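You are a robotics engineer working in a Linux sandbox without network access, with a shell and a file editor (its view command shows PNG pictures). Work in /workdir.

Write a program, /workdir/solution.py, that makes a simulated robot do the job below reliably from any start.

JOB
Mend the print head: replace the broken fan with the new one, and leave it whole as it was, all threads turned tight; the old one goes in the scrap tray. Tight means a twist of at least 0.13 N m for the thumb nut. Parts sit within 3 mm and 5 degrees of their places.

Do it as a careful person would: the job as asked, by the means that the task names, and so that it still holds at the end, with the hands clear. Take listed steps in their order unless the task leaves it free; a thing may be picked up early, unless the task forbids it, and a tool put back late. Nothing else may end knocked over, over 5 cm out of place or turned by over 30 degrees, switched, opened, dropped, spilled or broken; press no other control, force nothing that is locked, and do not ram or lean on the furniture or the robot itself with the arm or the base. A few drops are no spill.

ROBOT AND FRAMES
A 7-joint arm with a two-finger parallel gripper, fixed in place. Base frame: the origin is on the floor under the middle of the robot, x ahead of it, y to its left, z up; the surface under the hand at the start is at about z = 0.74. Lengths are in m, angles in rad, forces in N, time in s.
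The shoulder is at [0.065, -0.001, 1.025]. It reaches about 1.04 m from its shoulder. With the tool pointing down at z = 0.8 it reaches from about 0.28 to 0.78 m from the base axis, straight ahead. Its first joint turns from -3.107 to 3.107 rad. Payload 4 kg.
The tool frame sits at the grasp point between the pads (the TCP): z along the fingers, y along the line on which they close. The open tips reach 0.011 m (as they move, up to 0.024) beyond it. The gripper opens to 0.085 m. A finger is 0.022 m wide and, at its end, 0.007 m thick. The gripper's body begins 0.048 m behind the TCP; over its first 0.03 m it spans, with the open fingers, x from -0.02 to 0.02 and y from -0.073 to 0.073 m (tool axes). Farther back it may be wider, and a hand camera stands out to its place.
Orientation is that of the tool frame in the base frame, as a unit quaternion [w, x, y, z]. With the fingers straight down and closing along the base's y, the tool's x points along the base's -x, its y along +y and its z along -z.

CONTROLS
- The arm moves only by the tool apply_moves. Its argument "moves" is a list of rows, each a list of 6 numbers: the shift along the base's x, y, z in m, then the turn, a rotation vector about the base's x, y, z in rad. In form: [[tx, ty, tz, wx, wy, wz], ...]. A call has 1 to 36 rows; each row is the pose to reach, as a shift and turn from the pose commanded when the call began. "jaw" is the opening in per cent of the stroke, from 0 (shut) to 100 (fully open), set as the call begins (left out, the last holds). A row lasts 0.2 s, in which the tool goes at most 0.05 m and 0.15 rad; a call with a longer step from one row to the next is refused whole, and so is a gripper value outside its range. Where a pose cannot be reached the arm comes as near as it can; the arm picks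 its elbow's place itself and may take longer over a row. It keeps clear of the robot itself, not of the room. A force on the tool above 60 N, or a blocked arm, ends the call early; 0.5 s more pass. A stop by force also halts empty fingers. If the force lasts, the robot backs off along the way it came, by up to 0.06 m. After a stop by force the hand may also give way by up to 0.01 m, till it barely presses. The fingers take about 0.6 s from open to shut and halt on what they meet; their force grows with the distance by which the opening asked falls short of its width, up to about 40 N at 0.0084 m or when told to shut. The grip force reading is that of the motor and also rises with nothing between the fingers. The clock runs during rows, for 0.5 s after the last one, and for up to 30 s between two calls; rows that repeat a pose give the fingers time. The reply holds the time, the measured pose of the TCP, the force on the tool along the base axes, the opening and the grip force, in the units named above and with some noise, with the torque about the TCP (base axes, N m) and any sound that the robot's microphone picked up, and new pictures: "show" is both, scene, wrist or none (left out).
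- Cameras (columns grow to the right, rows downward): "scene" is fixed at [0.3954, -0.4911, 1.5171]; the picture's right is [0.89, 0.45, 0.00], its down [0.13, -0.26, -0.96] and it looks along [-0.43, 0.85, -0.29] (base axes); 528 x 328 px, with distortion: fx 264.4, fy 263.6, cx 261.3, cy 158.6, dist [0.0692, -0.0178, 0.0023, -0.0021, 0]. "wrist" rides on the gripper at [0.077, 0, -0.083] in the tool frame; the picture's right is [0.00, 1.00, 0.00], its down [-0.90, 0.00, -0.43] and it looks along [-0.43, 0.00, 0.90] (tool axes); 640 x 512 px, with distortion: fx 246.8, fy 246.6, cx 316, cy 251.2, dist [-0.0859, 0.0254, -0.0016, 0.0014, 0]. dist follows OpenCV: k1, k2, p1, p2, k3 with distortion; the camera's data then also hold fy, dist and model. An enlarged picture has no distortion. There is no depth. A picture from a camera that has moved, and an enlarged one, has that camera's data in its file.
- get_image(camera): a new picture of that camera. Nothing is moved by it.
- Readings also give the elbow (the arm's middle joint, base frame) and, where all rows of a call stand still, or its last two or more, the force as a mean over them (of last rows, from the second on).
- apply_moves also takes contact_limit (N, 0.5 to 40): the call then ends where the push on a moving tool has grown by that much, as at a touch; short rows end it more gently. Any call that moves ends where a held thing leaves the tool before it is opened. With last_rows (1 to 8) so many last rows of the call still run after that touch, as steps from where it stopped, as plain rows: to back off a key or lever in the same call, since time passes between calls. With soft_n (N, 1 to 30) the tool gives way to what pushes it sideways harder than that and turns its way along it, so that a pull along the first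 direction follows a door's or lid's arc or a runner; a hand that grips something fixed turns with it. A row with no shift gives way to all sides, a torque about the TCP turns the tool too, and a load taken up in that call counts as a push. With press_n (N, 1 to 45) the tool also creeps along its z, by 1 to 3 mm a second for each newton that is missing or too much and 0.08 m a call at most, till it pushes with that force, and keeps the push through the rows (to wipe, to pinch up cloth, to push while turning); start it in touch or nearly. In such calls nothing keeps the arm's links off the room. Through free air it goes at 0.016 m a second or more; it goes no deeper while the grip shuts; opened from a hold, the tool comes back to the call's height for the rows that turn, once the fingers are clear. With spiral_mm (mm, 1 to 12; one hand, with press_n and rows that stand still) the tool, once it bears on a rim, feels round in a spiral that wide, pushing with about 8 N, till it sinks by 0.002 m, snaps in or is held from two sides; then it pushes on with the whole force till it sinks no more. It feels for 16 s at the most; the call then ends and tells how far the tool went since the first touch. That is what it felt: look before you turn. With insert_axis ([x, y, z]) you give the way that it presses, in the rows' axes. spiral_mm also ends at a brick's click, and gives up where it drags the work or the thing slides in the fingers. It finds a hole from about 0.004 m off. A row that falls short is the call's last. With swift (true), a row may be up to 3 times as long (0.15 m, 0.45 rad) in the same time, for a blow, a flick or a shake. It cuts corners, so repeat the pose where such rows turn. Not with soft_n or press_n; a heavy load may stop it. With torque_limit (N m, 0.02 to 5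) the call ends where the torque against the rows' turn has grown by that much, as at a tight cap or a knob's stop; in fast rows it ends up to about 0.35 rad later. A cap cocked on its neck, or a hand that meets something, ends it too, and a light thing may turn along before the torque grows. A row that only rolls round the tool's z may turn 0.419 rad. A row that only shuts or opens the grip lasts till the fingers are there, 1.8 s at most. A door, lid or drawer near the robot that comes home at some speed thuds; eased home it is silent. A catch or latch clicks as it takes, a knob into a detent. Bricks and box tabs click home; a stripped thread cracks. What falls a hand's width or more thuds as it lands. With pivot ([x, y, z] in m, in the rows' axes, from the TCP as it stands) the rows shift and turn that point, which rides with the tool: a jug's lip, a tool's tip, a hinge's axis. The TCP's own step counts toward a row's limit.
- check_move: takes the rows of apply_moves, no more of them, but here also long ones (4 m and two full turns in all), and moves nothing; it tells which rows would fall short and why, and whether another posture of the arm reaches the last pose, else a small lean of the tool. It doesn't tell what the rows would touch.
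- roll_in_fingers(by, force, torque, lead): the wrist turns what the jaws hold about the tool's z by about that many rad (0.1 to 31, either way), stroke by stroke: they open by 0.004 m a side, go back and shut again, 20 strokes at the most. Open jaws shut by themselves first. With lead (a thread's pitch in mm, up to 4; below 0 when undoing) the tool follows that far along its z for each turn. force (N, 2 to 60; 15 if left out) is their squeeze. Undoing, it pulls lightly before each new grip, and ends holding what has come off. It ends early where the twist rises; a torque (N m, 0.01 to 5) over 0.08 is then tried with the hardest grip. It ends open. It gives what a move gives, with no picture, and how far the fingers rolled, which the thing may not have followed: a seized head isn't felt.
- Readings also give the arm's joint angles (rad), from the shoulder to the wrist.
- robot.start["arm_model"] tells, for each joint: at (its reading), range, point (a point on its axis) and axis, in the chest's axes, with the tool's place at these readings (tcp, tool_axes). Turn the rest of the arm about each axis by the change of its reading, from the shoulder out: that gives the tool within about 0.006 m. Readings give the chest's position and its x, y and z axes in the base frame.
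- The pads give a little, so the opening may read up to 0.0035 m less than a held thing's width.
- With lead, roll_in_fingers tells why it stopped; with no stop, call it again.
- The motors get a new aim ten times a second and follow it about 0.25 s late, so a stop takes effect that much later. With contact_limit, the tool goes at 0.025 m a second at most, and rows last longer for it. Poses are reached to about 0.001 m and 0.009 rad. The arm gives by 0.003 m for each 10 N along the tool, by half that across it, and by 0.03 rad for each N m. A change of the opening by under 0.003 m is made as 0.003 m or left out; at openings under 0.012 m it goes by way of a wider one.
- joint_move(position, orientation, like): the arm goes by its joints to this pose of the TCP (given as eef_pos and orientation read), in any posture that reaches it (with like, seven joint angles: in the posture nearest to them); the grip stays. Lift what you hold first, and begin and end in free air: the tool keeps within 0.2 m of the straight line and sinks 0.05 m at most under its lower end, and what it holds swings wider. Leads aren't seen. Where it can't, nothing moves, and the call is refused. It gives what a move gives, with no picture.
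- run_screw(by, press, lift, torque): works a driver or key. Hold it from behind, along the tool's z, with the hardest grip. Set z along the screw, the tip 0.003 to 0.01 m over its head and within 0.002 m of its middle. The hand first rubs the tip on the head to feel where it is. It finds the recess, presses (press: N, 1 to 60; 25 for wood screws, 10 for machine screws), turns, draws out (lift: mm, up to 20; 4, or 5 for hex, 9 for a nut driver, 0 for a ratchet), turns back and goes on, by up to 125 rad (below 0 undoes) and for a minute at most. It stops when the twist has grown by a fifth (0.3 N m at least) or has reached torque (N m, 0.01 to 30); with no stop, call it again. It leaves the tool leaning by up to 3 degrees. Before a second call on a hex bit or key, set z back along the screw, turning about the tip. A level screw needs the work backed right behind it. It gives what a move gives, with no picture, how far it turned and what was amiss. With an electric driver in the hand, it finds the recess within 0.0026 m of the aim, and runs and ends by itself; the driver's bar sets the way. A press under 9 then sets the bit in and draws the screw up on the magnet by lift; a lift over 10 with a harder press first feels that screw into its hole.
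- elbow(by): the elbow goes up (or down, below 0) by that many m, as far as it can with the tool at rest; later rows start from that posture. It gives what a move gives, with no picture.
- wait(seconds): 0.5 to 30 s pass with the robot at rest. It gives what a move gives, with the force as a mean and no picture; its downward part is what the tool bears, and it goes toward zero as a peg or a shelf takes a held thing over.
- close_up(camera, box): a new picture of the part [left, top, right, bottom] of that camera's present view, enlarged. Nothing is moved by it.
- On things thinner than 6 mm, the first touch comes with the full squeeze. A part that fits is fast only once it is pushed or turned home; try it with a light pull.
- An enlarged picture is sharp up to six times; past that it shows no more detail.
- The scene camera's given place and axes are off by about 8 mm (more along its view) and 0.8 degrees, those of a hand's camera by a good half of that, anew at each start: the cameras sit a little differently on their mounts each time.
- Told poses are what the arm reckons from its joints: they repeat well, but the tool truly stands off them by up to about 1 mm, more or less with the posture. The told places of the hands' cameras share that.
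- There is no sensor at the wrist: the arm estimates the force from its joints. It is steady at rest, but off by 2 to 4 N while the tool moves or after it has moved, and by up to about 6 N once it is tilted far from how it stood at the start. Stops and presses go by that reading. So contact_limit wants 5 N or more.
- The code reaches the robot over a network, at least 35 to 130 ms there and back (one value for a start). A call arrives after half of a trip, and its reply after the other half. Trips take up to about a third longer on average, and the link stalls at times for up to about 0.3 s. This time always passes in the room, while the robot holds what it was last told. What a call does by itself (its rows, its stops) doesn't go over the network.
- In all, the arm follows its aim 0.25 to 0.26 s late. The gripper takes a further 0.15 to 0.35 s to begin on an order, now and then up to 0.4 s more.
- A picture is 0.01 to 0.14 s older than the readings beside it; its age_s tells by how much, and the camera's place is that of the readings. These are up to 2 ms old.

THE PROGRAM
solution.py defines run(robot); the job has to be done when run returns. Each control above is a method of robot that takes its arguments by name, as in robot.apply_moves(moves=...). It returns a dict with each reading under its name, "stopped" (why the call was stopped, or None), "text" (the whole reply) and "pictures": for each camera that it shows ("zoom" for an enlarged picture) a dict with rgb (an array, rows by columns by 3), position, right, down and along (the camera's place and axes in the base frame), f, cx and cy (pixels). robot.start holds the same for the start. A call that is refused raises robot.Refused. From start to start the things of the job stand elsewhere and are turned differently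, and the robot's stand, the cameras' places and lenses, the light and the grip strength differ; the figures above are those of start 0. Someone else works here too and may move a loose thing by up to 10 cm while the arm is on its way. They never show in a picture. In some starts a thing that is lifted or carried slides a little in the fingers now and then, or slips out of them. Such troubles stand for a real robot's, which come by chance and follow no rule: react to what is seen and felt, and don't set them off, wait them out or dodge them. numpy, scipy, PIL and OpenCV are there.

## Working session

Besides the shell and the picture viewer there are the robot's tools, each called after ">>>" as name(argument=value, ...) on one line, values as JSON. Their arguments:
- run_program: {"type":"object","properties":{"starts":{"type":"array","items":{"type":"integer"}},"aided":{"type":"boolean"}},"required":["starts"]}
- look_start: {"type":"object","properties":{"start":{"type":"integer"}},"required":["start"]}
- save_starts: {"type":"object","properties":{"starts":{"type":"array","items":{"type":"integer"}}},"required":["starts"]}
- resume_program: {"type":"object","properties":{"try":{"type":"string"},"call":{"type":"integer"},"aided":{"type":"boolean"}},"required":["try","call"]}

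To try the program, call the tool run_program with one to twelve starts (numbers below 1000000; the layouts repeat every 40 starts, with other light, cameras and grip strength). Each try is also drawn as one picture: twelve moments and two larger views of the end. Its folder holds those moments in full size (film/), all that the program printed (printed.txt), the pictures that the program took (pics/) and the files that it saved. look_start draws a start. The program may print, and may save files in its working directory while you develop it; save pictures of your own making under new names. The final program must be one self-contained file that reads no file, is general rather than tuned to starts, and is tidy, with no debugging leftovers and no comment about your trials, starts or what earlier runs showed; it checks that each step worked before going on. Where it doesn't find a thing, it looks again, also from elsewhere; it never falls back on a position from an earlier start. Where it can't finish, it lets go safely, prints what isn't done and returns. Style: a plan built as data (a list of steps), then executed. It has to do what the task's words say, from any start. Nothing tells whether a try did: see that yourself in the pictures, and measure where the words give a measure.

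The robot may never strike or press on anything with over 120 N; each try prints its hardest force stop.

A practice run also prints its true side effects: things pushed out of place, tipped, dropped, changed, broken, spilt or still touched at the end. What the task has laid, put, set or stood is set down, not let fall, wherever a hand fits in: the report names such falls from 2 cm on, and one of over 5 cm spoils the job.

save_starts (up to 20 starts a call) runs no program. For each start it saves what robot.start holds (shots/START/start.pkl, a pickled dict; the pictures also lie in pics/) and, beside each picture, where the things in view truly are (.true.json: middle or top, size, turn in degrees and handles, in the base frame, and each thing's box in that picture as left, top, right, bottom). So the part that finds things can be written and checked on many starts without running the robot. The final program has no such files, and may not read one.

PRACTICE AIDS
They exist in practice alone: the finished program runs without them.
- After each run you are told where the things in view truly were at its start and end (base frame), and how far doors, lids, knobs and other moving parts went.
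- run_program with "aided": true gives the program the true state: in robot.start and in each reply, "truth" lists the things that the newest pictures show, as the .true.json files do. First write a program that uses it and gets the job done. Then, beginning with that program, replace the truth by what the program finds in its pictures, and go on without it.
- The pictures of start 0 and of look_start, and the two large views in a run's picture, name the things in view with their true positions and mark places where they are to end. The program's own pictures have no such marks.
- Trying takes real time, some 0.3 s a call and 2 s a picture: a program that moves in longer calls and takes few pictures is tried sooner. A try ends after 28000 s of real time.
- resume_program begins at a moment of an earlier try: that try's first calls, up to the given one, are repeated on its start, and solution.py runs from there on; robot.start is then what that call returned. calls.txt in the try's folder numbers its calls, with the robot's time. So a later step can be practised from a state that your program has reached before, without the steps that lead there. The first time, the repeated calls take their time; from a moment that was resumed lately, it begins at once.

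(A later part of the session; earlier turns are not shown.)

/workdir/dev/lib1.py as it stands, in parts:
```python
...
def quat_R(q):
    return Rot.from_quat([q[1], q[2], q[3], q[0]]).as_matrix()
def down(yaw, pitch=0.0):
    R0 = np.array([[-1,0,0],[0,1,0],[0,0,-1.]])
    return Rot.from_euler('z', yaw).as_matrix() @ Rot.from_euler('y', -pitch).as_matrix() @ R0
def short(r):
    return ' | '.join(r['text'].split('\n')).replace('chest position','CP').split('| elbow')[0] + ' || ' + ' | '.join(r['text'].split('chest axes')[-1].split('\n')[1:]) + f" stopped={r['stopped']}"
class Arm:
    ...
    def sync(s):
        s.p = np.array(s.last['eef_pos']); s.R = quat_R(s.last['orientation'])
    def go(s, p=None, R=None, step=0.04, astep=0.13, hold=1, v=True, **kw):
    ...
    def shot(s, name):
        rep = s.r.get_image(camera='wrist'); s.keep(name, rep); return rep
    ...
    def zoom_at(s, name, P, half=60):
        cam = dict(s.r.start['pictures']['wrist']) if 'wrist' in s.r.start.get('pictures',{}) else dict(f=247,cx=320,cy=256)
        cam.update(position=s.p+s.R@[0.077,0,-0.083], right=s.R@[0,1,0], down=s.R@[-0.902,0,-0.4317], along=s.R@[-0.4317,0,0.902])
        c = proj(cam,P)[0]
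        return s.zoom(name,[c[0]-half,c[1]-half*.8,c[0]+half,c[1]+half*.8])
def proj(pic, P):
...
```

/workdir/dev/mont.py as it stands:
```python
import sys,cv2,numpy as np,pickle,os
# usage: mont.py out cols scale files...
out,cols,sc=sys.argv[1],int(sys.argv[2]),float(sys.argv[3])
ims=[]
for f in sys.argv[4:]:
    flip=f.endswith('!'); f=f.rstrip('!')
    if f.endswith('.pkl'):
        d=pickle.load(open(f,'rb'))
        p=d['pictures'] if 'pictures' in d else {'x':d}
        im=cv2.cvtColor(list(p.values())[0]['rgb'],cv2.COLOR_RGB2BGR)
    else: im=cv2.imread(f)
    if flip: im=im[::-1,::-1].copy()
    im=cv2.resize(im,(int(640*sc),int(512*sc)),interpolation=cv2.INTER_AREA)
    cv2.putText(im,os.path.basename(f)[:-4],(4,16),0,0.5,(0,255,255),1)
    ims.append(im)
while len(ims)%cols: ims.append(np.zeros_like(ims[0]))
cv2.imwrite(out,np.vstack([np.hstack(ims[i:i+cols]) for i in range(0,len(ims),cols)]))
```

```bash
cd /workdir; tail -3 runs/006_start0/calls.txt; cat dev/lib1.py > solution.py; cat >> solution.py <<'EOF'
def nut(r):
    return [(t['centre'],t['yaw'],t['tilt']) for t in r.get('truth',[]) if t['name']=='thumb nut'][:1]
def sh(r): return f"t={r['time']} p={r['eef_pos']} j7={r['joint angles'][6]} F={r['ft_force']} T={r['ft_torque']} w={r['grip_width']} "+' | '.join(r['text'].split('chest axes')[-1].split('\n')[1:])
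def run(robot):
    a = Arm(robot)
    N = np.array([0.4101-0.0283,0.3536,0.816])
    hA=np.radians(-135); hB=np.radians(-225)
    a.zoom_at('s0',N,50)
    a.go(N+[0,0,0.04], down(hA))
    a.go(N+[0,0,0.03], down(hA)); a.go(N+[0,0,0.03], down(hA))
    a.zoom_at('s1',N,50)
    a.go(N+[0,0,0.012], down(hA), step=0.001, contact_limit=5)
    a.zoom_at('s2',N,50)
    print(nut(a.shot('x')))
    for k in range(30):
        rows=[[0]*6]+[[0,0,-0.0002*i/4,0,0,-np.pi/2*i/4] for i in (1,2,3,4)]
        if k>=21: break
        r=robot.apply_moves(moves=rows,jaw=0,torque_limit=0.25)
        print(k,sh(r))
        if k<4 or k%4==0: print(nut(robot.get_image(camera='wrist')))
        if r['stopped']: break
        rows=[[0]*6]+[[0,0,0,0,0,np.pi/2*i/4] for i in (1,2,3,4)]
        r=robot.apply_moves(moves=rows,jaw=32)
    print('fine')
    for k in range(7):
        robot.apply_moves(moves=[[0]*6],jaw=0)
        for j in range(10):
            r=robot.apply_moves(moves=[[0,0,-0.00002,0,0,-np.pi/20]]*2)
            print(k,j,sh(r))
        print(nut(robot.get_image(camera='wrist')))
        rows=[[0]*6]+[[0,0,0,0,0,np.pi/2*i/4] for i in (1,2,3,4)]
        r=robot.apply_moves(moves=rows,jaw=32)
        print('back',sh(r))
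EOF
```

```text
115 174.8 s apply_moves
116 175.1 s close_up
117 175.2 s get_image
```

>>> resume_program(try="runs/006_start0", call=115, aided=true)

```text
start 0: the program ran to its end; ended at 382 s after 150 calls; force stops 0; side effects: none; picture: runs/007_start0/film.png
truly, at the start (base frame, m): new fan middle [0.258, 0.414, 0.747], turned -24.0 degrees; fan guard middle [0.41, 0.354, 0.807], turned -45.0 degrees; thumb nut middle [0.382, 0.354, 0.809], turned -45.0 degrees; thumb nut middle [0.438, 0.354, 0.809], turned -45.0 degrees; broken fan middle [0.41, 0.354, 0.791], turned -45.0 degrees; scrap tray top [0.195, 0.61, 0.744], turned -85.0 degrees; scrap tray middle [0.195, 0.61, 0.754], turned -85.0 degrees
truly, at the end (base frame, m): new fan middle [0.258, 0.414, 0.747], turned -24.0 degrees; fan guard middle [0.41, 0.354, 0.807], turned -45.0 degrees; thumb nut middle [0.382, 0.354, 0.809], turned -20.0 degrees; thumb nut middle [0.438, 0.354, 0.809], turned -45.0 degrees; broken fan middle [0.41, 0.354, 0.791], turned -45.0 degrees; scrap tray top [0.195, 0.61, 0.744], turned -85.0 degrees; print head leaflet middle [0.527, 0.615, 0.873], turned -33.0 degrees; scrap tray middle [0.195, 0.61, 0.754], turned -85.0 degrees
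, 0.16] w=0.0199 
4 9 t=351.1 p=[0.3814, 0.3539, 0.83] j7=-2.473 F=[1.6, 1.5, 0.0] T=[-0.15, 0.21, 0.16] w=0.0195 
[([0.382, 0.354, 0.809], -17.0, 0)]
back t=353.9 p=[0.3813, 0.3539, 0.8313] j7=-1.011 F=[1.3, 1.4, 0.1] T=[-0.11, 0.17, -0.04] w=0.0275 
5 0 t=356.8 p=[0.3818, 0.3538, 0.831] j7=-1.155 F=[2.5, 0.9, 1.7] T=[-0.12, 0.3, 0.16] w=0.0199 
5 1 t=357.7 p=[0.3817, 0.3537, 0.8308] j7=-1.309 F=[1.8, 2.2, 3.1] T=[-0.15, 0.21, 0.03] w=0.0195 
5 2 t=358.7 p=[0.382, 0.3538, 0.8307] j7=-1.452 F=[1.4, 1.6, 2.8] T=[0.04, -0.09, 0.28] w=0.0191 
5 3 t=359.7 p=[0.3815, 0.3537, 0.8306] j7=-1.604 F=[1.9, 0.4, -0.3] T=[0.13, 0.13, 0.36] w=0.0195 
5 4 t=360.7 p=[0.3813, 0.3536, 0.8305] j7=-1.752 F=[-0.1, 2.7, -1.5] T=[-0.22, -0.05, 0.3] w=0.0199 
5 5 t=361.6 p=[0.3813, 0.3537, 0.8304] j7=-1.908 F=[2.5, 0.4, 0.1] T=[-0.05, 0.18, 0.24] w=0.0195 
5 6 t=362.8 p=[0.3814, 0.3537, 0.8304] j7=-2.042 F=[1.4, -0.2, 0.4] T=[-0.12, 0.19, 0.41] w=0.0189 
5 7 t=363.8 p=[0.3813, 0.3539, 0.8304] j7=-2.196 F=[1.0, 0.4, 1.1] T=[0.01, -0.02, 0.18] w=0.0195 
5 8 t=364.8 p=[0.3814, 0.3539, 0.8303] j7=-2.34 F=[0.5, 1.3, 0.6] T=[-0.16, 0.08, 0.38] w=0.0199 
5 9 t=365.7 p=[0.3817, 0.3537, 0.8303] j7=-2.496 F=[0.9, -1.0, 1.0] T=[0.08, 0.16, 0.04] w=0.0195 
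[([0.382, 0.354, 0.809], -18.0, 0)]
back t=368.5 p=[0.382, 0.3535, 0.8305] j7=-1.018 F=[1.7, 1.5, 0.3] T=[-0.15, 0.13, -0.04] w=0.0275 
6 0 t=370.6 p=[0.3816, 0.3537, 0.8306] j7=-1.161 F=[1.0, 1.4, 0.7] T=[0.14, 0.13, 0.22] w=0.0199 
6 1 t=371.6 p=[0.3817, 0.3537, 0.8305] j7=-1.318 F=[1.9, 0.8, -0.3] T=[0.09, 0.07, 0.17] w=0.0195 
6 2 t=372.6 p=[0.3814, 0.3538, 0.8304] j7=-1.47 F=[0.7, 1.3, -0.3] T=[-0.04, 0.03, 0.33] w=0.0191 
6 3 t=373.6 p=[0.3815, 0.3538, 0.8303] j7=-1.614 F=[1.8, 1.0, -0.1] T=[0.05, 0.02, 0.36] w=0.0195 
6 4 t=374.5 p=[0.3812, 0.3538, 0.8303] j7=-1.77 F=[1.2, 2.5, -0.5] T=[-0.3, 0.09, -0.02] w=0.0199 
6 5 t=375.5 p=[0.3812, 0.3539, 0.8302] j7=-1.918 F=[0.6, 1.0, 1.1] T=[-0.1, 0.06, 0.16] w=0.0195 
6 6 t=376.5 p=[0.3811, 0.354, 0.8302] j7=-2.072 F=[1.3, 1.1, -0.1] T=[-0.02, 0.01, 0.11] w=0.0191 
6 7 t=377.4 p=[0.3811, 0.3541, 0.8302] j7=-2.206 F=[1.1, 1.3, 0.5] T=[-0.04, 0.01, 0.37] w=0.0195 
6 8 t=378.4 p=[0.381, 0.3543, 0.8301] j7=-2.36 F=[1.1, 4.4, 0.2] T=[-0.16, 0.04, 0.23] w=0.0199 
6 9 t=379.6 p=[0.3819, 0.3535, 0.8301] j7=-2.494 F=[3.2, 0.7, 0.5] T=[-0.27, 0.29, -0.02] w=0.0195 
[([0.382, 0.354, 0.809], -20.0, 0)]
back t=382.4 p=[0.3819, 0.354, 0.8304] j7=-1.021 F=[1.7, 0.9, 0.3] T=[-0.04, 0.15, -0.03] w=0.0275
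```

```bash
cd /workdir; d=$(ls -d runs/* | tail -1); echo $d; cat $d/printed.txt | sed 's/| joint angles.*||//; s/orientation: [^|]*|//' | cut -c1-230; python3 dev/mont.py pics/a.png 3 1 $d/s0.pkl $d/s1.pkl $d/s2.pkl
```

```text
runs/007_start0
go [0.3818 0.3536 0.856 ] err mm [-0.1  0.7  0.1] [-0.001 -0.007  0.   ] time: 176.1 | eef_pos: [0.3817, 0.3543, 0.8561] |  ft_force: [-0.8, 0.8, -0.6] | ft_torque: [-0.1, -0.17, -0.12] | grip_width: 0.0191 | finger_force: 39.6   
go [0.3818 0.3536 0.846 ] err mm [-0.1 -0.9 -0.1] [0.002 0.005 0.   ] time: 177.1 | eef_pos: [0.3817, 0.3527, 0.8459] |  ft_force: [0.1, 1.3, 0.5] | ft_torque: [-0.14, -0.1, 0.15] | grip_width: 0.0191 | finger_force: 40.0   stoppe
go [0.3818 0.3536 0.846 ] err mm [0.6 0.7 0.1] [-0.004  0.     0.   ] time: 178.0 | eef_pos: [0.3824, 0.3543, 0.8461] |  ft_force: [1.1, 1.7, -0.1] | ft_torque: [-0.24, 0.06, 0.05] | grip_width: 0.0191 | finger_force: 39.9   stopp
go [0.3818 0.3536 0.828 ] err mm [-0.   0.   6.5] [ 0.002 -0.004 -0.001] time: 181.8 | eef_pos: [0.3818, 0.3536, 0.8345] |  ft_force: [0.5, 1.7, 0.3] | ft_torque: [-0.14, -0.03, 0.12] | grip_width: 0.0191 | finger_force: 40.1  sto
[([0.382, 0.354, 0.814], 44.0, 0)]
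0 t=184.4 p=[0.3819, 0.3538, 0.8343] j7=-1.079 F=[0.7, 0.2, 0.5] T=[-0.13, -0.08, 0.06] w=0.0189 
[([0.382, 0.354, 0.813], -46.0, 0)]
1 t=189.3 p=[0.382, 0.3536, 0.8344] j7=-1.063 F=[0.5, 0.3, 0.4] T=[0.18, 0.04, 0.01] w=0.0199 
[([0.382, 0.354, 0.813], -135.0, 0)]
2 t=193.8 p=[0.3819, 0.3537, 0.8339] j7=-1.063 F=[0.3, 0.4, 0.2] T=[0.02, 0.07, -0.03] w=0.0189 
[([0.382, 0.354, 0.813], 135.0, 0)]
3 t=198.3 p=[0.3818, 0.3536, 0.8337] j7=-1.063 F=[2.1, 0.0, 0.4] T=[0.11, 0.16, 0.01] w=0.0199 
[([0.382, 0.354, 0.813], 45.0, 0)]
4 t=202.8 p=[0.3817, 0.3536, 0.8334] j7=-1.065 F=[2.3, -0.1, 1.3] T=[-0.05, 0.07, -0.06] w=0.0189 
[([0.382, 0.354, 0.813], -45.0, 0)]
5 t=208.1 p=[0.3817, 0.3538, 0.8321] j7=-1.072 F=[2.0, -1.7, 0.4] T=[0.03, 0.0, 0.17] w=0.0199 
6 t=212.6 p=[0.3818, 0.3534, 0.8322] j7=-1.068 F=[2.5, -2.1, 0.1] T=[0.02, 0.1, 0.0] w=0.0189 
7 t=217.1 p=[0.382, 0.3538, 0.8319] j7=-1.066 F=[3.1, -1.0, 0.5] T=[-0.08, 0.12, 0.02] w=0.0199 
8 t=221.8 p=[0.3819, 0.3539, 0.832] j7=-1.066 F=[1.9, -0.9, -0.3] T=[-0.15, 0.01, -0.08] w=0.0191 
[([0.382, 0.354, 0.812], -46.0, 0)]
9 t=226.4 p=[0.3821, 0.3537, 0.8318] j7=-1.07 F=[1.6, -1.4, 0.0] T=[0.01, -0.27, 0.01] w=0.0199 
10 t=232.0 p=[0.382, 0.3536, 0.8324] j7=-1.065 F=[2.0, -2.0, -0.7] T=[0.1, 0.08, 0.07] w=0.0191 
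11 t=237.2 p=[0.3819, 0.3535, 0.8309] j7=-1.058 F=[0.4, 0.2, -0.4] T=[0.19, 0.05, 0.1] w=0.0199 
12 t=241.8 p=[0.3816, 0.3538, 0.8308] j7=-1.059 F=[-0.6, 1.1, 0.2] T=[0.24, -0.17, -0.02] w=0.0191 
[([0.382, 0.354, 0.811], -46.0, 0)]
13 t=246.2 p=[0.3815, 0.354, 0.8306] j7=-1.051 F=[1.1, 3.0, -0.6] T=[0.06, -0.01, 0.05] w=0.0199 
14 t=251.7 p=[0.3819, 0.3538, 0.8312] j7=-1.073 F=[2.5, -1.0, -0.1] T=[-0.05, -0.01, 0.0] w=0.0191 
15 t=256.3 p=[0.3819, 0.3538, 0.831] j7=-1.066 F=[2.0, -2.1, -0.3] T=[0.02, 0.05, -0.01] w=0.0199 
16 t=262.0 p=[0.382, 0.3536, 0.8311] j7=-1.063 F=[4.0, -1.8, -0.1] T=[-0.2, 0.12, 0.01] w=0.0189 
[([0.382, 0.354, 0.811], -46.0, 0)]
17 t=266.5 p=[0.382, 0.3535, 0.8313] j7=-1.063 F=[3.0, -2.8, -1.0] T=[0.19, 0.2, -0.08] w=0.0199 
18 t=270.7 p=[0.3818, 0.3537, 0.8312] j7=-1.065 F=[0.5, -2.2, -0.1] T=[0.1, -0.17, -0.01] w=0.0191 
19 t=274.9 p=[0.3819, 0.3535, 0.831] j7=-1.061 F=[2.8, -1.1, 0.1] T=[-0.13, 0.27, -0.02] w=0.0199 
20 t=279.4 p=[0.3822, 0.3534, 0.8302] j7=-1.068 F=[1.1, -2.6, 0.2] T=[0.12, -0.07, -0.05] w=0.0191 
[([0.382, 0.354, 0.81], -47.0, 0)]
fine
0 0 t=284.0 p=[0.3814, 0.3537, 0.8304] j7=-0.452 F=[-0.5, 1.5, -0.3] T=[-0.13, -0.04, 0.1] w=0.0199 
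0 1 t=285.0 p=[0.3814, 0.3538, 0.8304] j7=-0.578 F=[0.1, 1.1, 0.1] T=[-0.1, -0.07, -0.01] w=0.0199 
0 2 t=285.9 p=[0.3814, 0.3538, 0.8304] j7=-0.703 F=[1.2, 0.2, 0.8] T=[0.08, 0.02, -0.01] w=0.0199 
0 3 t=286.9 p=[0.3814, 0.3539, 0.8304] j7=-0.831 F=[0.9, 1.7, 0.3] T=[-0.2, 0.09, 0.01] w=0.0199 
0 4 t=287.9 p=[0.3815, 0.3539, 0.8303] j7=-0.949 F=[2.3, 2.1, -0.4] T=[-0.26, 0.07, -0.08] w=0.0199 
0 5 t=288.9 p=[0.3815, 0.3539, 0.8303] j7=-1.073 F=[0.9, 2.1, 0.1] T=[-0.21, 0.02, -0.01] w=0.0199 
0 6 t=289.8 p=[0.3816, 0.3539, 0.8303] j7=-1.194 F=[1.3, 1.6, 0.8] T=[-0.14, 0.1, -0.05] w=0.0199 
0 7 t=290.8 p=[0.3816, 0.3539, 0.8303] j7=-1.319 F=[0.9, 1.3, 0.3] T=[-0.09, -0.02, 0.06] w=0.0199 
0 8 t=291.8 p=[0.3815, 0.3539, 0.8302] j7=-1.449 F=[1.4, 1.0, -0.2] T=[-0.09, 0.1, 0.1] w=0.0199 
0 9 t=292.8 p=[0.3816, 0.354, 0.8302] j7=-1.571 F=[0.9, 0.6, -0.6] T=[-0.03, 0.02, 0.08] w=0.0199 
[([0.382, 0.354, 0.81], -137.0, 0)]
back t=295.2 p=[0.3822, 0.3539, 0.8307] j7=-0.81 F=[1.4, 1.3, 0.5] T=[-0.1, 0.13, 0.06] w=0.0269 
1 0 t=298.3 p=[0.3812, 0.3536, 0.83] j7=-0.939 F=[1.8, 1.5, -1.8] T=[-0.07, 0.23, -0.04] w=0.0191 
1 1 t=299.3 p=[0.3812, 0.3536, 0.83] j7=-1.072 F=[0.4, 1.6, 0.5] T=[-0.04, 0.06, -0.04] w=0.0191 
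1 2 t=300.2 p=[0.3812, 0.3537, 0.83] j7=-1.211 F=[0.3, 0.3, -0.5] T=[0.03, 0.04, 0.0] w=0.0191 
1 3 t=302.0 p=[0.3812, 0.3538, 0.83] j7=-1.347 F=[1.3, 1.1, 0.0] T=[-0.05, 0.13, 0.06] w=0.0191 
1 4 t=302.9 p=[0.3812, 0.3539, 0.83] j7=-1.473 F=[0.1, 0.6, -1.3] T=[-0.14, -0.15, 0.0] w=0.0191 
1 5 t=303.9 p=[0.3812, 0.3539, 0.83] j7=-1.613 F=[-0.1, 1.2, -1.5] T=[-0.1, -0.03, -0.07] w=0.0191 
1 6 t=305.1 p=[0.3813, 0.354, 0.83] j7=-1.737 F=[1.3, 0.2, -0.8] T=[0.0, 0.14, 0.06] w=0.0191 
1 7 t=306.1 p=[0.3813, 0.354, 0.83] j7=-1.866 F=[0.8, -0.1, -1.5] T=[0.09, 0.18, -0.04] w=0.0191 
1 8 t=307.1 p=[0.3814, 0.354, 0.83] j7=-2.0 F=[0.6, 1.1, -3.0] T=[-0.04, -0.07, 0.03] w=0.0191 
1 9 t=308.0 p=[0.3814, 0.3541, 0.8296] j7=-2.131 F=[1.7, 1.2, -3.0] T=[-0.2, 0.11, 0.07] w=0.0191 
[([0.382, 0.354, 0.81], 134.0, 0)]
back t=311.7 p=[0.3816, 0.3535, 0.8302] j7=-0.983 F=[0.7, 0.8, 0.4] T=[0.01, 0.07, 0.01] w=0.0273 
2 0 t=314.0 p=[0.3816, 0.3538, 0.8302] j7=-1.126 F=[0.4, 1.8, 0.0] T=[-0.23, -0.06, 0.18] w=0.0199 
2 1 t=314.9 p=[0.3816, 0.3539, 0.8302] j7=-1.278 F=[0.8, 1.2, 0.1] T=[-0.22, 0.02, 0.09] w=0.0199 
2 2 t=315.9 p=[0.3816, 0.3539, 0.8301] j7=-1.424 F=[-0.1, 0.5, 0.2] T=[-0.03, -0.11, 0.0] w=0.0199 
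2 3 t=316.9 p=[0.3816, 0.3539, 0.8301] j7=-1.574 F=[1.3, 0.5, 0.1] T=[-0.12, 0.08, 0.08] w=0.0199 
2 4 t=317.9 p=[0.3816, 0.3539, 0.8301] j7=-1.714 F=[1.1, 1.5, 0.1] T=[-0.21, -0.01, 0.02] w=0.0199 
2 5 t=318.8 p=[0.3816, 0.3539, 0.8301] j7=-1.868 F=[1.4, 1.3, -0.4] T=[-0.07, 0.1, 0.11] w=0.0199 
2 6 t=319.8 p=[0.3816, 0.3539, 0.8301] j7=-2.009 F=[1.4, -1.5, 0.5] T=[0.41, 0.04, 0.06] w=0.0199 
2 7 t=320.8 p=[0.3816, 0.3539, 0.83] j7=-2.15 F=[1.6, 0.5, 0.9] T=[-0.15, 0.17, -0.02] w=0.0199 
2 8 t=321.8 p=[0.3816, 0.3539, 0.83] j7=-2.306 F=[1.3, 0.9, 0.8] T=[-0.16, 0.03, 0.0] w=0.0199 
2 9 t=322.7 p=[0.3816, 0.354, 0.83] j7=-2.436 F=[1.4, 1.9, 0.1] T=[-0.23, 0.11, -0.01] w=0.0199 
[([0.382, 0.354, 0.809], 44.0, 0)]
back t=325.5 p=[0.3811, 0.3539, 0.8305] j7=-0.991 F=[0.2, 0.9, 0.6] T=[-0.07, -0.03, 0.01] w=0.0269 
3 0 t=327.6 p=[0.3814, 0.3536, 0.8304] j7=-1.14 F=[1.6, 1.6, 0.3] T=[-0.21, 0.02, 0.16] w=0.0191 
3 1 t=328.6 p=[0.3813, 0.3537, 0.8303] j7=-1.29 F=[1.7, 0.2, 0.4] T=[-0.26, -0.01, 0.19] w=0.0189 
3 2 t=329.6 p=[0.3813, 0.3538, 0.8303] j7=-1.435 F=[2.1, 1.2, -1.0] T=[-0.15, 0.24, 0.09] w=0.0189 
3 3 t=330.6 p=[0.3813, 0.3538, 0.8303] j7=-1.585 F=[0.4, 0.4, -1.2] T=[0.03, -0.1, 0.21] w=0.0189 
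3 4 t=331.5 p=[0.3812, 0.3539, 0.8303] j7=-1.723 F=[0.7, 0.8, -0.2] T=[-0.12, 0.03, 0.18] w=0.0191 
3 5 t=332.5 p=[0.3812, 0.3539, 0.8303] j7=-1.874 F=[1.2, 0.9, -0.4] T=[0.07, 0.08, 0.3] w=0.0191 
3 6 t=333.5 p=[0.3811, 0.3538, 0.8301] j7=-2.016 F=[2.8, 2.4, -0.7] T=[-0.12, 0.48, 0.35] w=0.0195 
3 7 t=334.4 p=[0.3811, 0.3538, 0.83] j7=-2.166 F=[2.5, 2.6, 0.0] T=[-0.39, 0.27, 0.13] w=0.0199 
3 8 t=335.4 p=[0.381, 0.354, 0.8299] j7=-2.309 F=[1.3, 1.7, 0.8] T=[-0.04, -0.03, 0.19] w=0.0199 
3 9 t=336.4 p=[0.3809, 0.3547, 0.8299] j7=-2.463 F=[2.1, 1.8, 0.2] T=[0.23, 0.23, -0.03] w=0.0191 
[([0.382, 0.354, 0.809], -14.0, 0)]
back t=339.3 p=[0.3813, 0.3544, 0.8297] j7=-1.002 F=[0.7, 0.2, 0.7] T=[0.09, 0.02, -0.04] w=0.0273 
4 0 t=341.4 p=[0.3817, 0.354, 0.8301] j7=-1.143 F=[1.9, 3.2, 0.6] T=[-0.24, 0.1, 0.14] w=0.0199 
4 1 t=342.5 p=[0.3813, 0.3537, 0.8301] j7=-1.307 F=[1.0, 2.0, -0.1] T=[-0.04, 0.11, -0.09] w=0.0191 
4 2 t=343.5 p=[0.3812, 0.3538, 0.83] j7=-1.447 F=[2.0, 0.0, 0.3] T=[-0.03, 0.22, 0.35] w=0.0191 
4 3 t=344.5 p=[0.3812, 0.3538, 0.83] j7=-1.592 F=[0.5, -0.5, 0.6] T=[0.15, 0.03, 0.37] w=0.0199 
4 4 t=345.5 p=[0.381, 0.3537, 0.8297] j7=-1.749 F=[0.8, 1.5, 0.4] T=[-0.27, 0.13, 0.12] w=0.0199 
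4 5 t=346.4 p=[0.3813, 0.3537, 0.8297] j7=-1.892 F=[0.8, 2.0, 0.0] T=[-0.31, -0.01, -0.05] w=0.0195 
4 6 t=347.4 p=[0.3812, 0.3538, 0.8297] j7=-2.039 F=[1.0, 1.2, -0.4] T=[-0.16, 0.12, 0.19] w=0.0191 
4 7 t=349.1 p=[0.3813, 0.3538, 0.8296] j7=-2.182 F=[1.9, 2.8, -1.4] T=[-0.36, 0.3, 0.14] w=0.0195 
4 8 t=350.1 p=[0.3813, 0.3538, 0.8299] j7=-2.328 F=[0.7, 1.8, -2.7] T=[-0.02, 0.09, 0.16] w=0.0199 
4 9 t=351.1 p=[0.3814, 0.3539, 0.83] j7=-2.473 F=[1.6, 1.5, 0.0] T=[-0.15, 0.21, 0.16] w=0.0195 
[([0.382, 0.354, 0.809], -17.0, 0)]
back t=353.9 p=[0.3813, 0.3539, 0.8313] j7=-1.011 F=[1.3, 1.4, 0.1] T=[-0.11, 0.17, -0.04] w=0.0275 
5 0 t=356.8 p=[0.3818, 0.3538, 0.831] j7=-1.155 F=[2.5, 0.9, 1.7] T=[-0.12, 0.3, 0.16] w=0.0199 
5 1 t=357.7 p=[0.3817, 0.3537, 0.8308] j7=-1.309 F=[1.8, 2.2, 3.1] T=[-0.15, 0.21, 0.03] w=0.0195 
5 2 t=358.7 p=[0.382, 0.3538, 0.8307] j7=-1.452 F=[1.4, 1.6, 2.8] T=[0.04, -0.09, 0.28] w=0.0191 
5 3 t=359.7 p=[0.3815, 0.3537, 0.8306] j7=-1.604 F=[1.9, 0.4, -0.3] T=[0.13, 0.13, 0.36] w=0.0195 
5 4 t=360.7 p=[0.3813, 0.3536, 0.8305] j7=-1.752 F=[-0.1, 2.7, -1.5] T=[-0.22, -0.05, 0.3] w=0.0199 
5 5 t=361.6 p=[0.3813, 0.3537, 0.8304] j7=-1.908 F=[2.5, 0.4, 0.1] T=[-0.05, 0.18, 0.24] w=0.0195 
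5 6 t=362.8 p=[0.3814, 0.3537, 0.8304] j7=-2.042 F=[1.4, -0.2, 0.4] T=[-0.12, 0.19, 0.41] w=0.0189 
5 7 t=363.8 p=[0.3813, 0.3539, 0.8304] j7=-2.196 F=[1.0, 0.4, 1.1] T=[0.01, -0.02, 0.18] w=0.0195 
5 8 t=364.8 p=[0.3814, 0.3539, 0.8303] j7=-2.34 F=[0.5, 1.3, 0.6] T=[-0.16, 0.08, 0.38] w=0.0199 
5 9 t=365.7 p=[0.3817, 0.3537, 0.8303] j7=-2.496 F=[0.9, -1.0, 1.0] T=[0.08, 0.16, 0.04] w=0.0195 
[([0.382, 0.354, 0.809], -18.0, 0)]
back t=368.5 p=[0.382, 0.3535, 0.8305] j7=-1.018 F=[1.7, 1.5, 0.3] T=[-0.15, 0.13, -0.04] w=0.0275 
6 0 t=370.6 p=[0.3816, 0.3537, 0.8306] j7=-1.161 F=[1.0, 1.4, 0.7] T=[0.14, 0.13, 0.22] w=0.0199 
6 1 t=371.6 p=[0.3817, 0.3537, 0.8305] j7=-1.318 F=[1.9, 0.8, -0.3] T=[0.09, 0.07, 0.17] w=0.0195 
6 2 t=372.6 p=[0.3814, 0.3538, 0.8304] j7=-1.47 F=[0.7, 1.3, -0.3] T=[-0.04, 0.03, 0.33] w=0.0191 
6 3 t=373.6 p=[0.3815, 0.3538, 0.8303] j7=-1.614 F=[1.8, 1.0, -0.1] T=[0.05, 0.02, 0.36] w=0.0195 
6 4 t=374.5 p=[0.3812, 0.3538, 0.8303] j7=-1.77 F=[1.2, 2.5, -0.5] T=[-0.3, 0.09, -0.02] w=0.0199 
6 5 t=375.5 p=[0.3812, 0.3539, 0.8302] j7=-1.918 F=[0.6, 1.0, 1.1] T=[-0.1, 0.06, 0.16] w=0.0195 
6 6 t=376.5 p=[0.3811, 0.354, 0.8302] j7=-2.072 F=[1.3, 1.1, -0.1] T=[-0.02, 0.01, 0.11] w=0.0191 
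6 7 t=377.4 p=[0.3811, 0.3541, 0.8302] j7=-2.206 F=[1.1, 1.3, 0.5] T=[-0.04, 0.01, 0.37] w=0.0195 
6 8 t=378.4 p=[0.381, 0.3543, 0.8301] j7=-2.36 F=[1.1, 4.4, 0.2] T=[-0.16, 0.04, 0.23] w=0.0199 
6 9 t=379.6 p=[0.3819, 0.3535, 0.8301] j7=-2.494 F=[3.2, 0.7, 0.5] T=[-0.27, 0.29, -0.02] w=0.0195 
[([0.382, 0.354, 0.809], -20.0, 0)]
back t=382.4 p=[0.3819, 0.354, 0.8304] j7=-1.021 F=[1.7, 0.9, 0.3] T=[-0.04, 0.15, -0.03] w=0.0275 
```

View /workdir/pics/a.png

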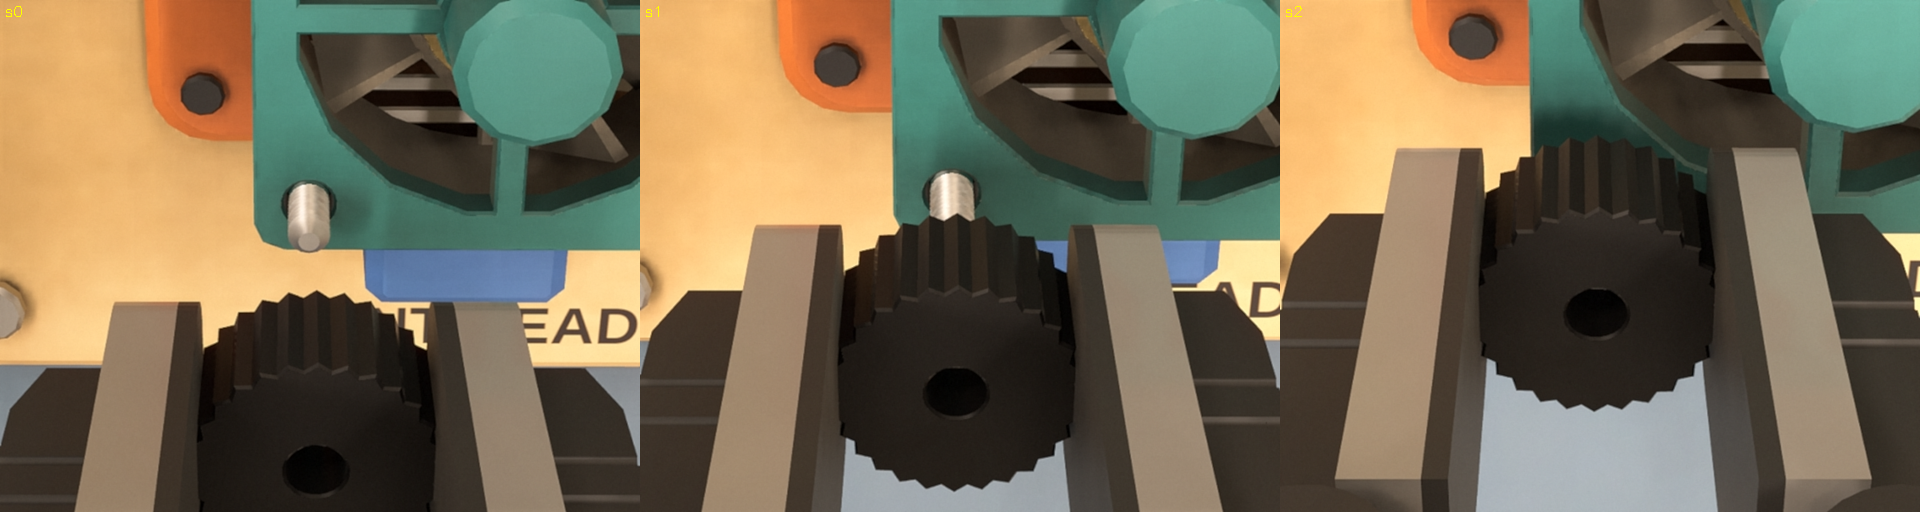

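```bash
cd /workdir; grep -n -E ' (32[2-9]|31[01])\.[0-9] s' runs/007_start0/calls.txt; head -3 runs/007_start0/calls.txt; grep -i -E 'sound|crack|click|thud' runs/00*/printed.txt | head
```

```text
200:200 311.7 s apply_moves
211:211 322.7 s apply_moves
212:212 322.8 s get_image
213:213 325.5 s apply_moves
214:214 326.6 s apply_moves
215:215 327.6 s apply_moves
216:216 328.6 s apply_moves
217:217 329.6 s apply_moves
1 3.4 s apply_moves
2 6.8 s apply_moves
3 8.9 s apply_moves
```

```bash
cd /workdir; cat dev/lib1.py > solution.py; cat >> solution.py <<'EOF'
def nut(r):
    return [(t['centre'],t['yaw'],t['tilt']) for t in r.get('truth',[]) if t['name']=='thumb nut'][:1]
def sh(r): return f"t={r['time']} p={r['eef_pos']} q={r['orientation']} j7={r['joint angles'][6]} F={r['ft_force']} T={r['ft_torque']} w={r['grip_width']} "+' | '.join(r['text'].split('chest axes')[-1].split('\n')[1:])
def run(robot):
    a = Arm(robot)
    N = np.array([0.4101-0.0283,0.3536,0.816])
    hA=np.radians(-135); hB=np.radians(-225)
    print(sh(robot.start))
    for tq in (0.05,0.1,0.15,0.2,0.3,0.5,1.0):
        a.go(N+[0,0,0.0135], down(hA), jaw=32, v=False); a.go(N+[0,0,0.0135], down(hA), v=False)
        r=robot.roll_in_fingers(by=1.3,force=40,torque=tq,lead=0.8)
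        print(tq, sh(r)); a.last=r; a.sync()
        print(nut(robot.get_image(camera='wrist')))
EOF
```

```text
(no output)
```

>>> resume_program(try="runs/007_start0", call=213, aided=true)

```text
start 0: the program ran to its end; ended at 421 s after 28 calls; force stops 0; side effects: none; picture: runs/008_start0/film.png
truly, at the start (base frame, m): new fan middle [0.258, 0.414, 0.747], turned -24.0 degrees; fan guard middle [0.41, 0.354, 0.807], turned -45.0 degrees; thumb nut middle [0.382, 0.354, 0.809], turned -45.0 degrees; thumb nut middle [0.438, 0.354, 0.809], turned -45.0 degrees; broken fan middle [0.41, 0.354, 0.791], turned -45.0 degrees; scrap tray top [0.195, 0.61, 0.744], turned -85.0 degrees; scrap tray middle [0.195, 0.61, 0.754], turned -85.0 degrees
truly, at the end (base frame, m): new fan middle [0.258, 0.414, 0.747], turned -24.0 degrees; fan guard middle [0.41, 0.354, 0.807], turned -45.0 degrees; thumb nut middle [0.382, 0.354, 0.809], turned -17.0 degrees; thumb nut middle [0.438, 0.354, 0.809], turned -45.0 degrees; broken fan middle [0.41, 0.354, 0.791], turned -45.0 degrees; scrap tray top [0.195, 0.61, 0.744], turned -85.0 degrees; print head leaflet middle [0.527, 0.615, 0.873], turned -33.0 degrees; scrap tray middle [0.195, 0.61, 0.754], turned -85.0 degrees
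t=325.5 p=[0.3811, 0.3538, 0.8305] q=[-0.001, 0.924, 0.382, 0.0] j7=-0.991 F=[0.2, 0.9, 0.6] T=[-0.07, -0.03, 0.01] w=0.0269 
0.05 t=339.1 p=[0.3815, 0.3533, 0.829] q=[-0.002, 0.927, 0.375, 0.003] j7=-1.002 F=[1.0, 1.2, -0.4] T=[-0.16, 0.08, 0.01] w=0.0292 fingers rolled: 0.017 | strokes: 2 | stopped: the twist at the wrist rose to the torque asked for
[([0.382, 0.354, 0.809], 43.0, 0)]
0.1 t=353.6 p=[0.382, 0.3544, 0.8304] q=[0.002, 0.955, 0.298, 0.005] j7=-1.148 F=[1.7, 0.7, -0.9] T=[-0.12, 0.18, -0.04] w=0.0292 fingers rolled: 0.035 | strokes: 2 | stopped: the twist at the wrist rose to the torque asked for
[([0.382, 0.354, 0.809], 32.0, 0)]
0.15 t=368.4 p=[0.3816, 0.3538, 0.8295] q=[0.0, 0.944, 0.331, -0.001] j7=-1.061 F=[0.0, 0.8, 0.3] T=[-0.12, -0.03, -0.1] w=0.0296 fingers rolled: 0.035 | strokes: 2 | stopped: the twist at the wrist rose to the torque asked for
[([0.382, 0.354, 0.809], 25.0, 0)]
0.2 t=383.1 p=[0.3814, 0.3537, 0.8297] q=[0.0, 0.957, 0.289, 0.0] j7=-1.131 F=[0.6, 1.4, 0.0] T=[-0.07, 0.03, 0.02] w=0.0309 fingers rolled: 0.035 | strokes: 2 | stopped: the twist at the wrist rose to the torque asked for
[([0.382, 0.354, 0.809], 11.0, 0)]
0.3 t=398.2 p=[0.3822, 0.3542, 0.8302] q=[-0.001, 0.977, 0.211, 0.001] j7=-1.265 F=[0.9, 1.4, -0.6] T=[-0.19, 0.04, 0.03] w=0.0292 fingers rolled: 0.297 | strokes: 2 | stopped: the twist at the wrist rose to the torque asked for
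[([0.382, 0.354, 0.809], -10.0, 0)]
0.5 t=409.0 p=[0.3822, 0.3537, 0.8292] q=[0.001, 0.967, -0.254, 0.0] j7=-1.684 F=[1.0, 1.1, -0.9] T=[-0.12, 0.06, -0.04] w=0.0309 fingers rolled: 1.292 | strokes: 2
[([0.382, 0.354, 0.809], -16.0, 0)]
1.0 t=420.6 p=[0.3816, 0.354, 0.8292] q=[-0.001, 0.967, -0.255, -0.001] j7=-1.491 F=[0.7, 0.8, -0.8] T=[-0.13, 0.08, -0.03] w=0.0296 fingers rolled: 1.292 | strokes: 2
[([0.382, 0.354, 0.809], -17.0, 0)]
```

```bash
cd /workdir; d=$(ls -d runs/* | tail -1); echo $d; cat $d/printed.txt | cut -c1-430
```

```text
runs/008_start0
t=325.5 p=[0.3811, 0.3538, 0.8305] q=[-0.001, 0.924, 0.382, 0.0] j7=-0.991 F=[0.2, 0.9, 0.6] T=[-0.07, -0.03, 0.01] w=0.0269 
0.05 t=339.1 p=[0.3815, 0.3533, 0.829] q=[-0.002, 0.927, 0.375, 0.003] j7=-1.002 F=[1.0, 1.2, -0.4] T=[-0.16, 0.08, 0.01] w=0.0292 fingers rolled: 0.017 | strokes: 2 | stopped: the twist at the wrist rose to the torque asked for
[([0.382, 0.354, 0.809], 43.0, 0)]
0.1 t=353.6 p=[0.382, 0.3544, 0.8304] q=[0.002, 0.955, 0.298, 0.005] j7=-1.148 F=[1.7, 0.7, -0.9] T=[-0.12, 0.18, -0.04] w=0.0292 fingers rolled: 0.035 | strokes: 2 | stopped: the twist at the wrist rose to the torque asked for
[([0.382, 0.354, 0.809], 32.0, 0)]
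0.15 t=368.4 p=[0.3816, 0.3538, 0.8295] q=[0.0, 0.944, 0.331, -0.001] j7=-1.061 F=[0.0, 0.8, 0.3] T=[-0.12, -0.03, -0.1] w=0.0296 fingers rolled: 0.035 | strokes: 2 | stopped: the twist at the wrist rose to the torque asked for
[([0.382, 0.354, 0.809], 25.0, 0)]
0.2 t=383.1 p=[0.3814, 0.3537, 0.8297] q=[0.0, 0.957, 0.289, 0.0] j7=-1.131 F=[0.6, 1.4, 0.0] T=[-0.07, 0.03, 0.02] w=0.0309 fingers rolled: 0.035 | strokes: 2 | stopped: the twist at the wrist rose to the torque asked for
[([0.382, 0.354, 0.809], 11.0, 0)]
0.3 t=398.2 p=[0.3822, 0.3542, 0.8302] q=[-0.001, 0.977, 0.211, 0.001] j7=-1.265 F=[0.9, 1.4, -0.6] T=[-0.19, 0.04, 0.03] w=0.0292 fingers rolled: 0.297 | strokes: 2 | stopped: the twist at the wrist rose to the torque asked for
[([0.382, 0.354, 0.809], -10.0, 0)]
0.5 t=409.0 p=[0.3822, 0.3537, 0.8292] q=[0.001, 0.967, -0.254, 0.0] j7=-1.684 F=[1.0, 1.1, -0.9] T=[-0.12, 0.06, -0.04] w=0.0309 fingers rolled: 1.292 | strokes: 2
[([0.382, 0.354, 0.809], -16.0, 0)]
1.0 t=420.6 p=[0.3816, 0.354, 0.8292] q=[-0.001, 0.967, -0.255, -0.001] j7=-1.491 F=[0.7, 0.8, -0.8] T=[-0.13, 0.08, -0.03] w=0.0296 fingers rolled: 1.292 | strokes: 2
[([0.382, 0.354, 0.809], -17.0, 0)]
```

```bash
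cd /workdir; cat > dev/ortho0.py <<'EOF'
import sys; sys.path.insert(0,'dev')
from lib1 import *
def ortho(pic,x0,x1,y0,y1,res,z):
    xs=np.arange(x1,x0,-res); ys=np.arange(y1,y0,-res)
    X,Y=np.meshgrid(xs,ys,indexing='ij')
    P=np.c_[X.ravel(),Y.ravel(),np.full(X.size,z)]
    uv=proj(pic,P); Q=P-pic['position']; zz=Q@pic['along']
    bad=(zz<0.05)|(np.hypot(Q@pic['right'],Q@pic['down'])>2.2*zz)
    uv[bad]=-10
    return cv2.remap(pic['rgb'],uv[:,0].reshape(X.shape).astype(np.float32),uv[:,1].reshape(X.shape).astype(np.float32),cv2.INTER_LINEAR)
ims=[]
for s in [0,2,5,9,21,25,28,36]:
    d=pickle.load(open(f'shots/{s}/start.pkl','rb'))
    for c in ('wrist','scene'):
        im=ortho(d['pictures'][c],-0.2,1.1,-0.5,1.2,0.0036,0.74)[:,:,::-1].copy()
        cv2.putText(im,str(s),(5,25),0,0.8,(0,255,255),2); ims.append(im)
cv2.imwrite('pics/a.png',np.vstack([np.hstack(ims[i:i+4]) for i in range(0,16,4)]))
EOF
python3 dev/ortho0.py
```

```text
(no output)
```

View /workdir/pics/a.png

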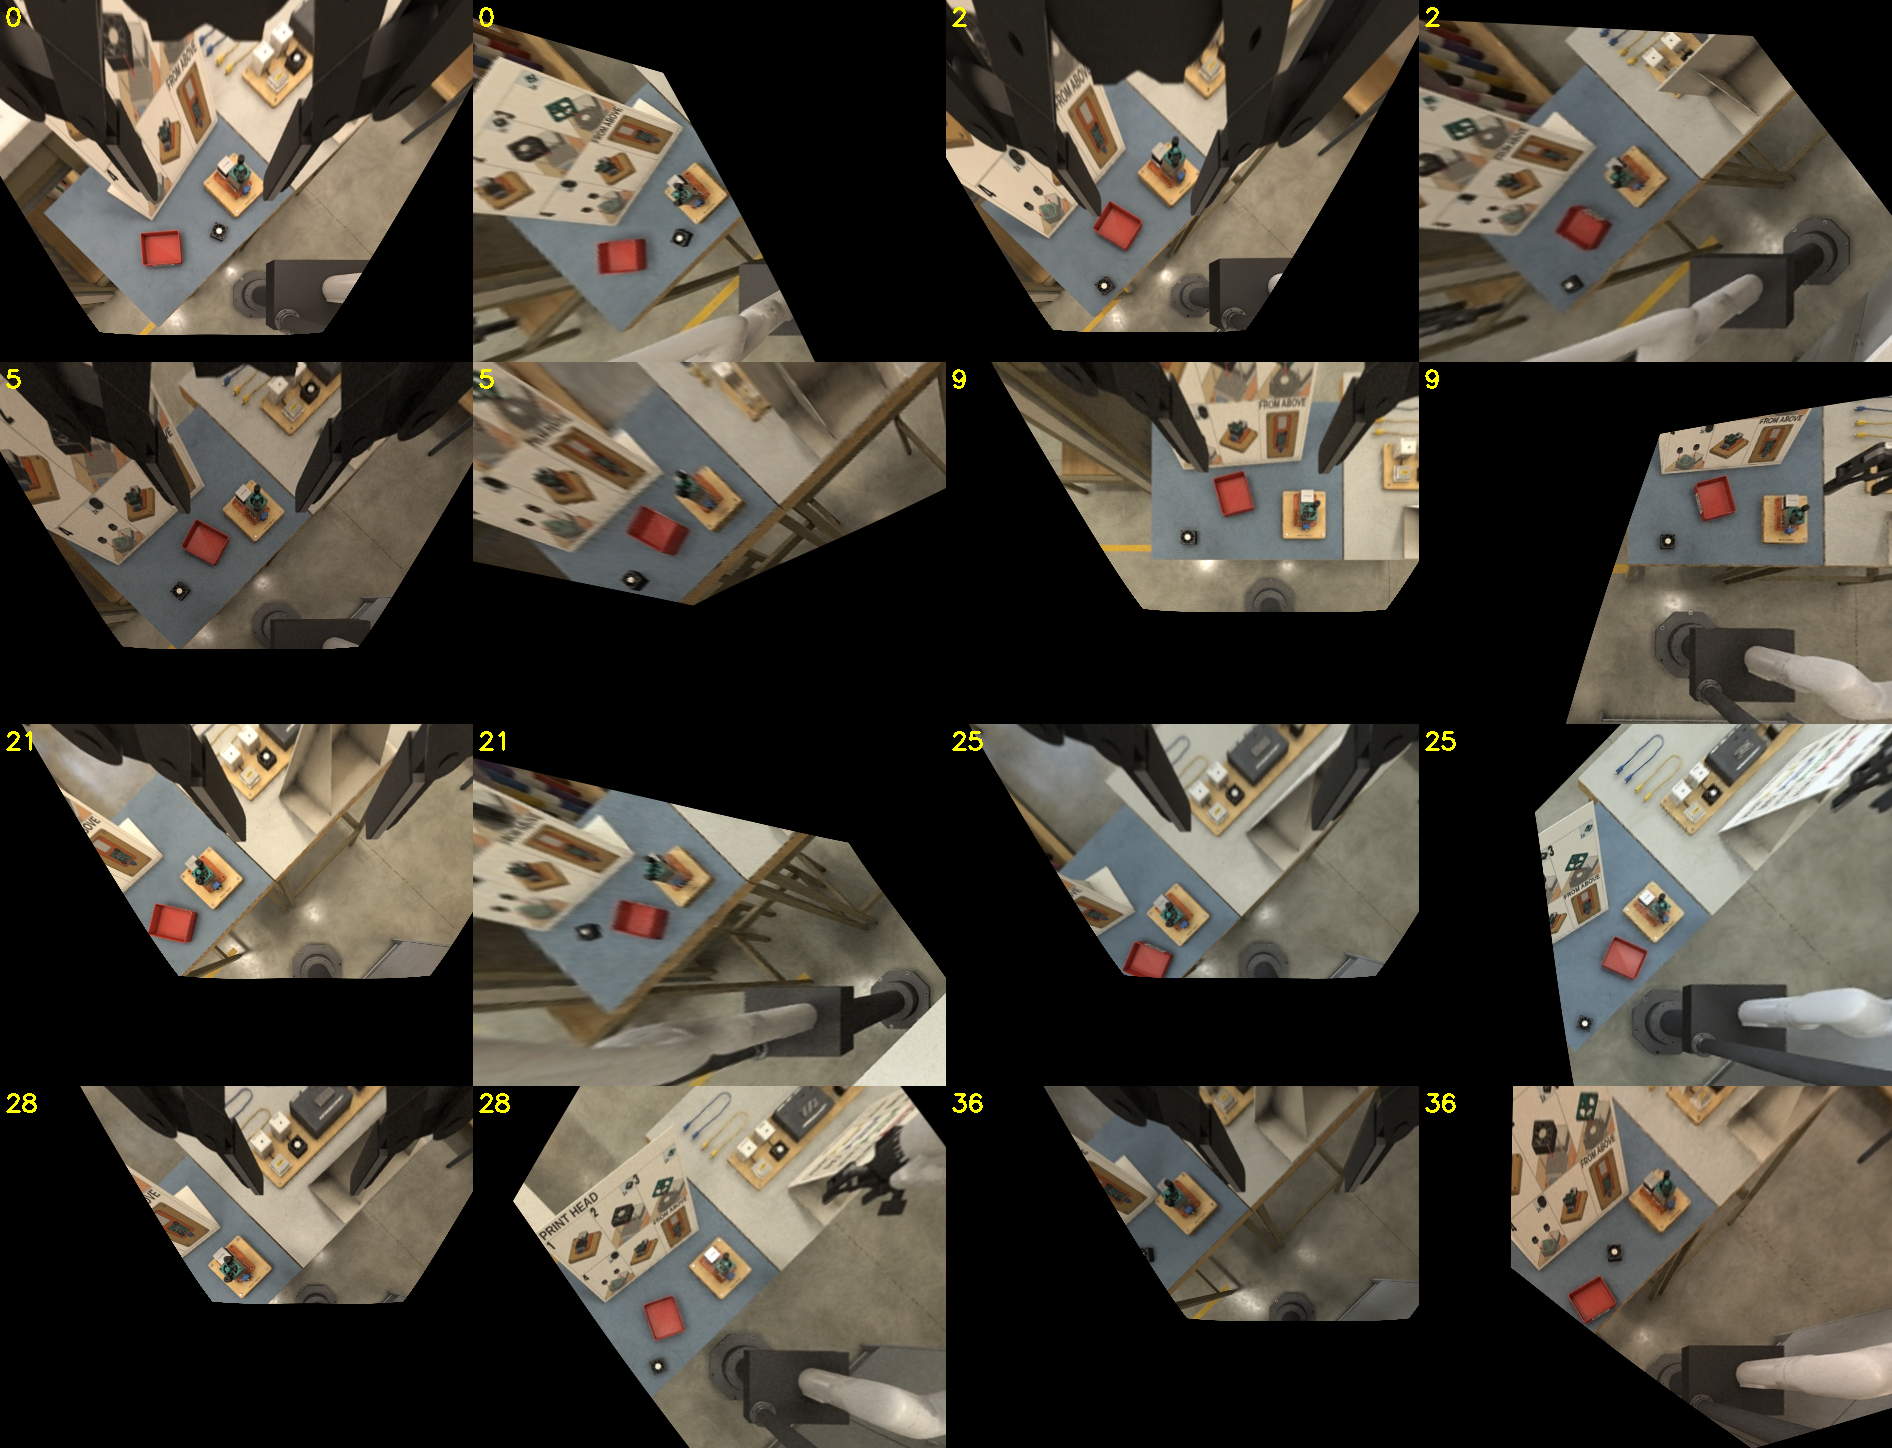

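```bash
cd /workdir; cat dev/lib1.py > solution.py; cat >> solution.py <<'EOF'
def run(robot):
    rng=np.random.default_rng(0)
    st=dict(p=np.array(robot.start['eef_pos']),R=down(0))
    def go(p=None,R=None,step=0.04,hold=1,tag='',**kw):
        p=st['p'] if p is None else np.array(p,float); R=st['R'] if R is None else R
        d=p-st['p']; w=Rot.from_matrix(R@st['R'].T).as_rotvec()
        n=int(max(1,np.ceil(np.linalg.norm(d)/step),np.ceil(np.linalg.norm(w)/0.14)))
        rows=[[float(x) for x in np.r_[d,w]*min(1,(i+1)/n)] for i in range(n+hold)]
        r=robot.apply_moves(moves=rows,**kw); st.update(p=p,R=R)
        e=np.array(r['eef_pos'])-p
        print(tag,'t',r['time'],'d',np.round(d*1e3,1),'err',np.round(e*1e3,1),np.round(Rot.from_matrix(quat_R(r['orientation'])@R.T).as_rotvec()*1e3),r['joint angles'],r['ft_force'],r['stopped'])
        return np.array(r['eef_pos'])
    N=np.array([0.30,0.50,0.85])
    go(N+[0,0,0.1],down(-1.5)); go(N,down(-2.2))
    for k in range(3): go(hold=5,tag='hold')
    for k in range(6):
        T=N+rng.uniform(-0.02,0.02,3)
        m=go(T,tag='NEW')
        for j in range(4):
            m=go(st['p']+(T-m)*(1.0 if k<3 else 0.6),tag='  corr'); print('     true err',np.round((m-T)*1e3,1))
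    for k in range(3):
        T=N+rng.uniform(-0.02,0.02,3)
        go(T,tag='NEW')
        for j in range(4): go(st['p']-[0,0,0.003],step=0.001 if k else 0.003,tag='  desc')
    for j in range(8): go(st['p']+[0.0003,0,0],tag='  x+')
    for j in range(8): go(st['p']-[0.0003,0,0],tag='  x-')
EOF
```

```text
(no output)
```

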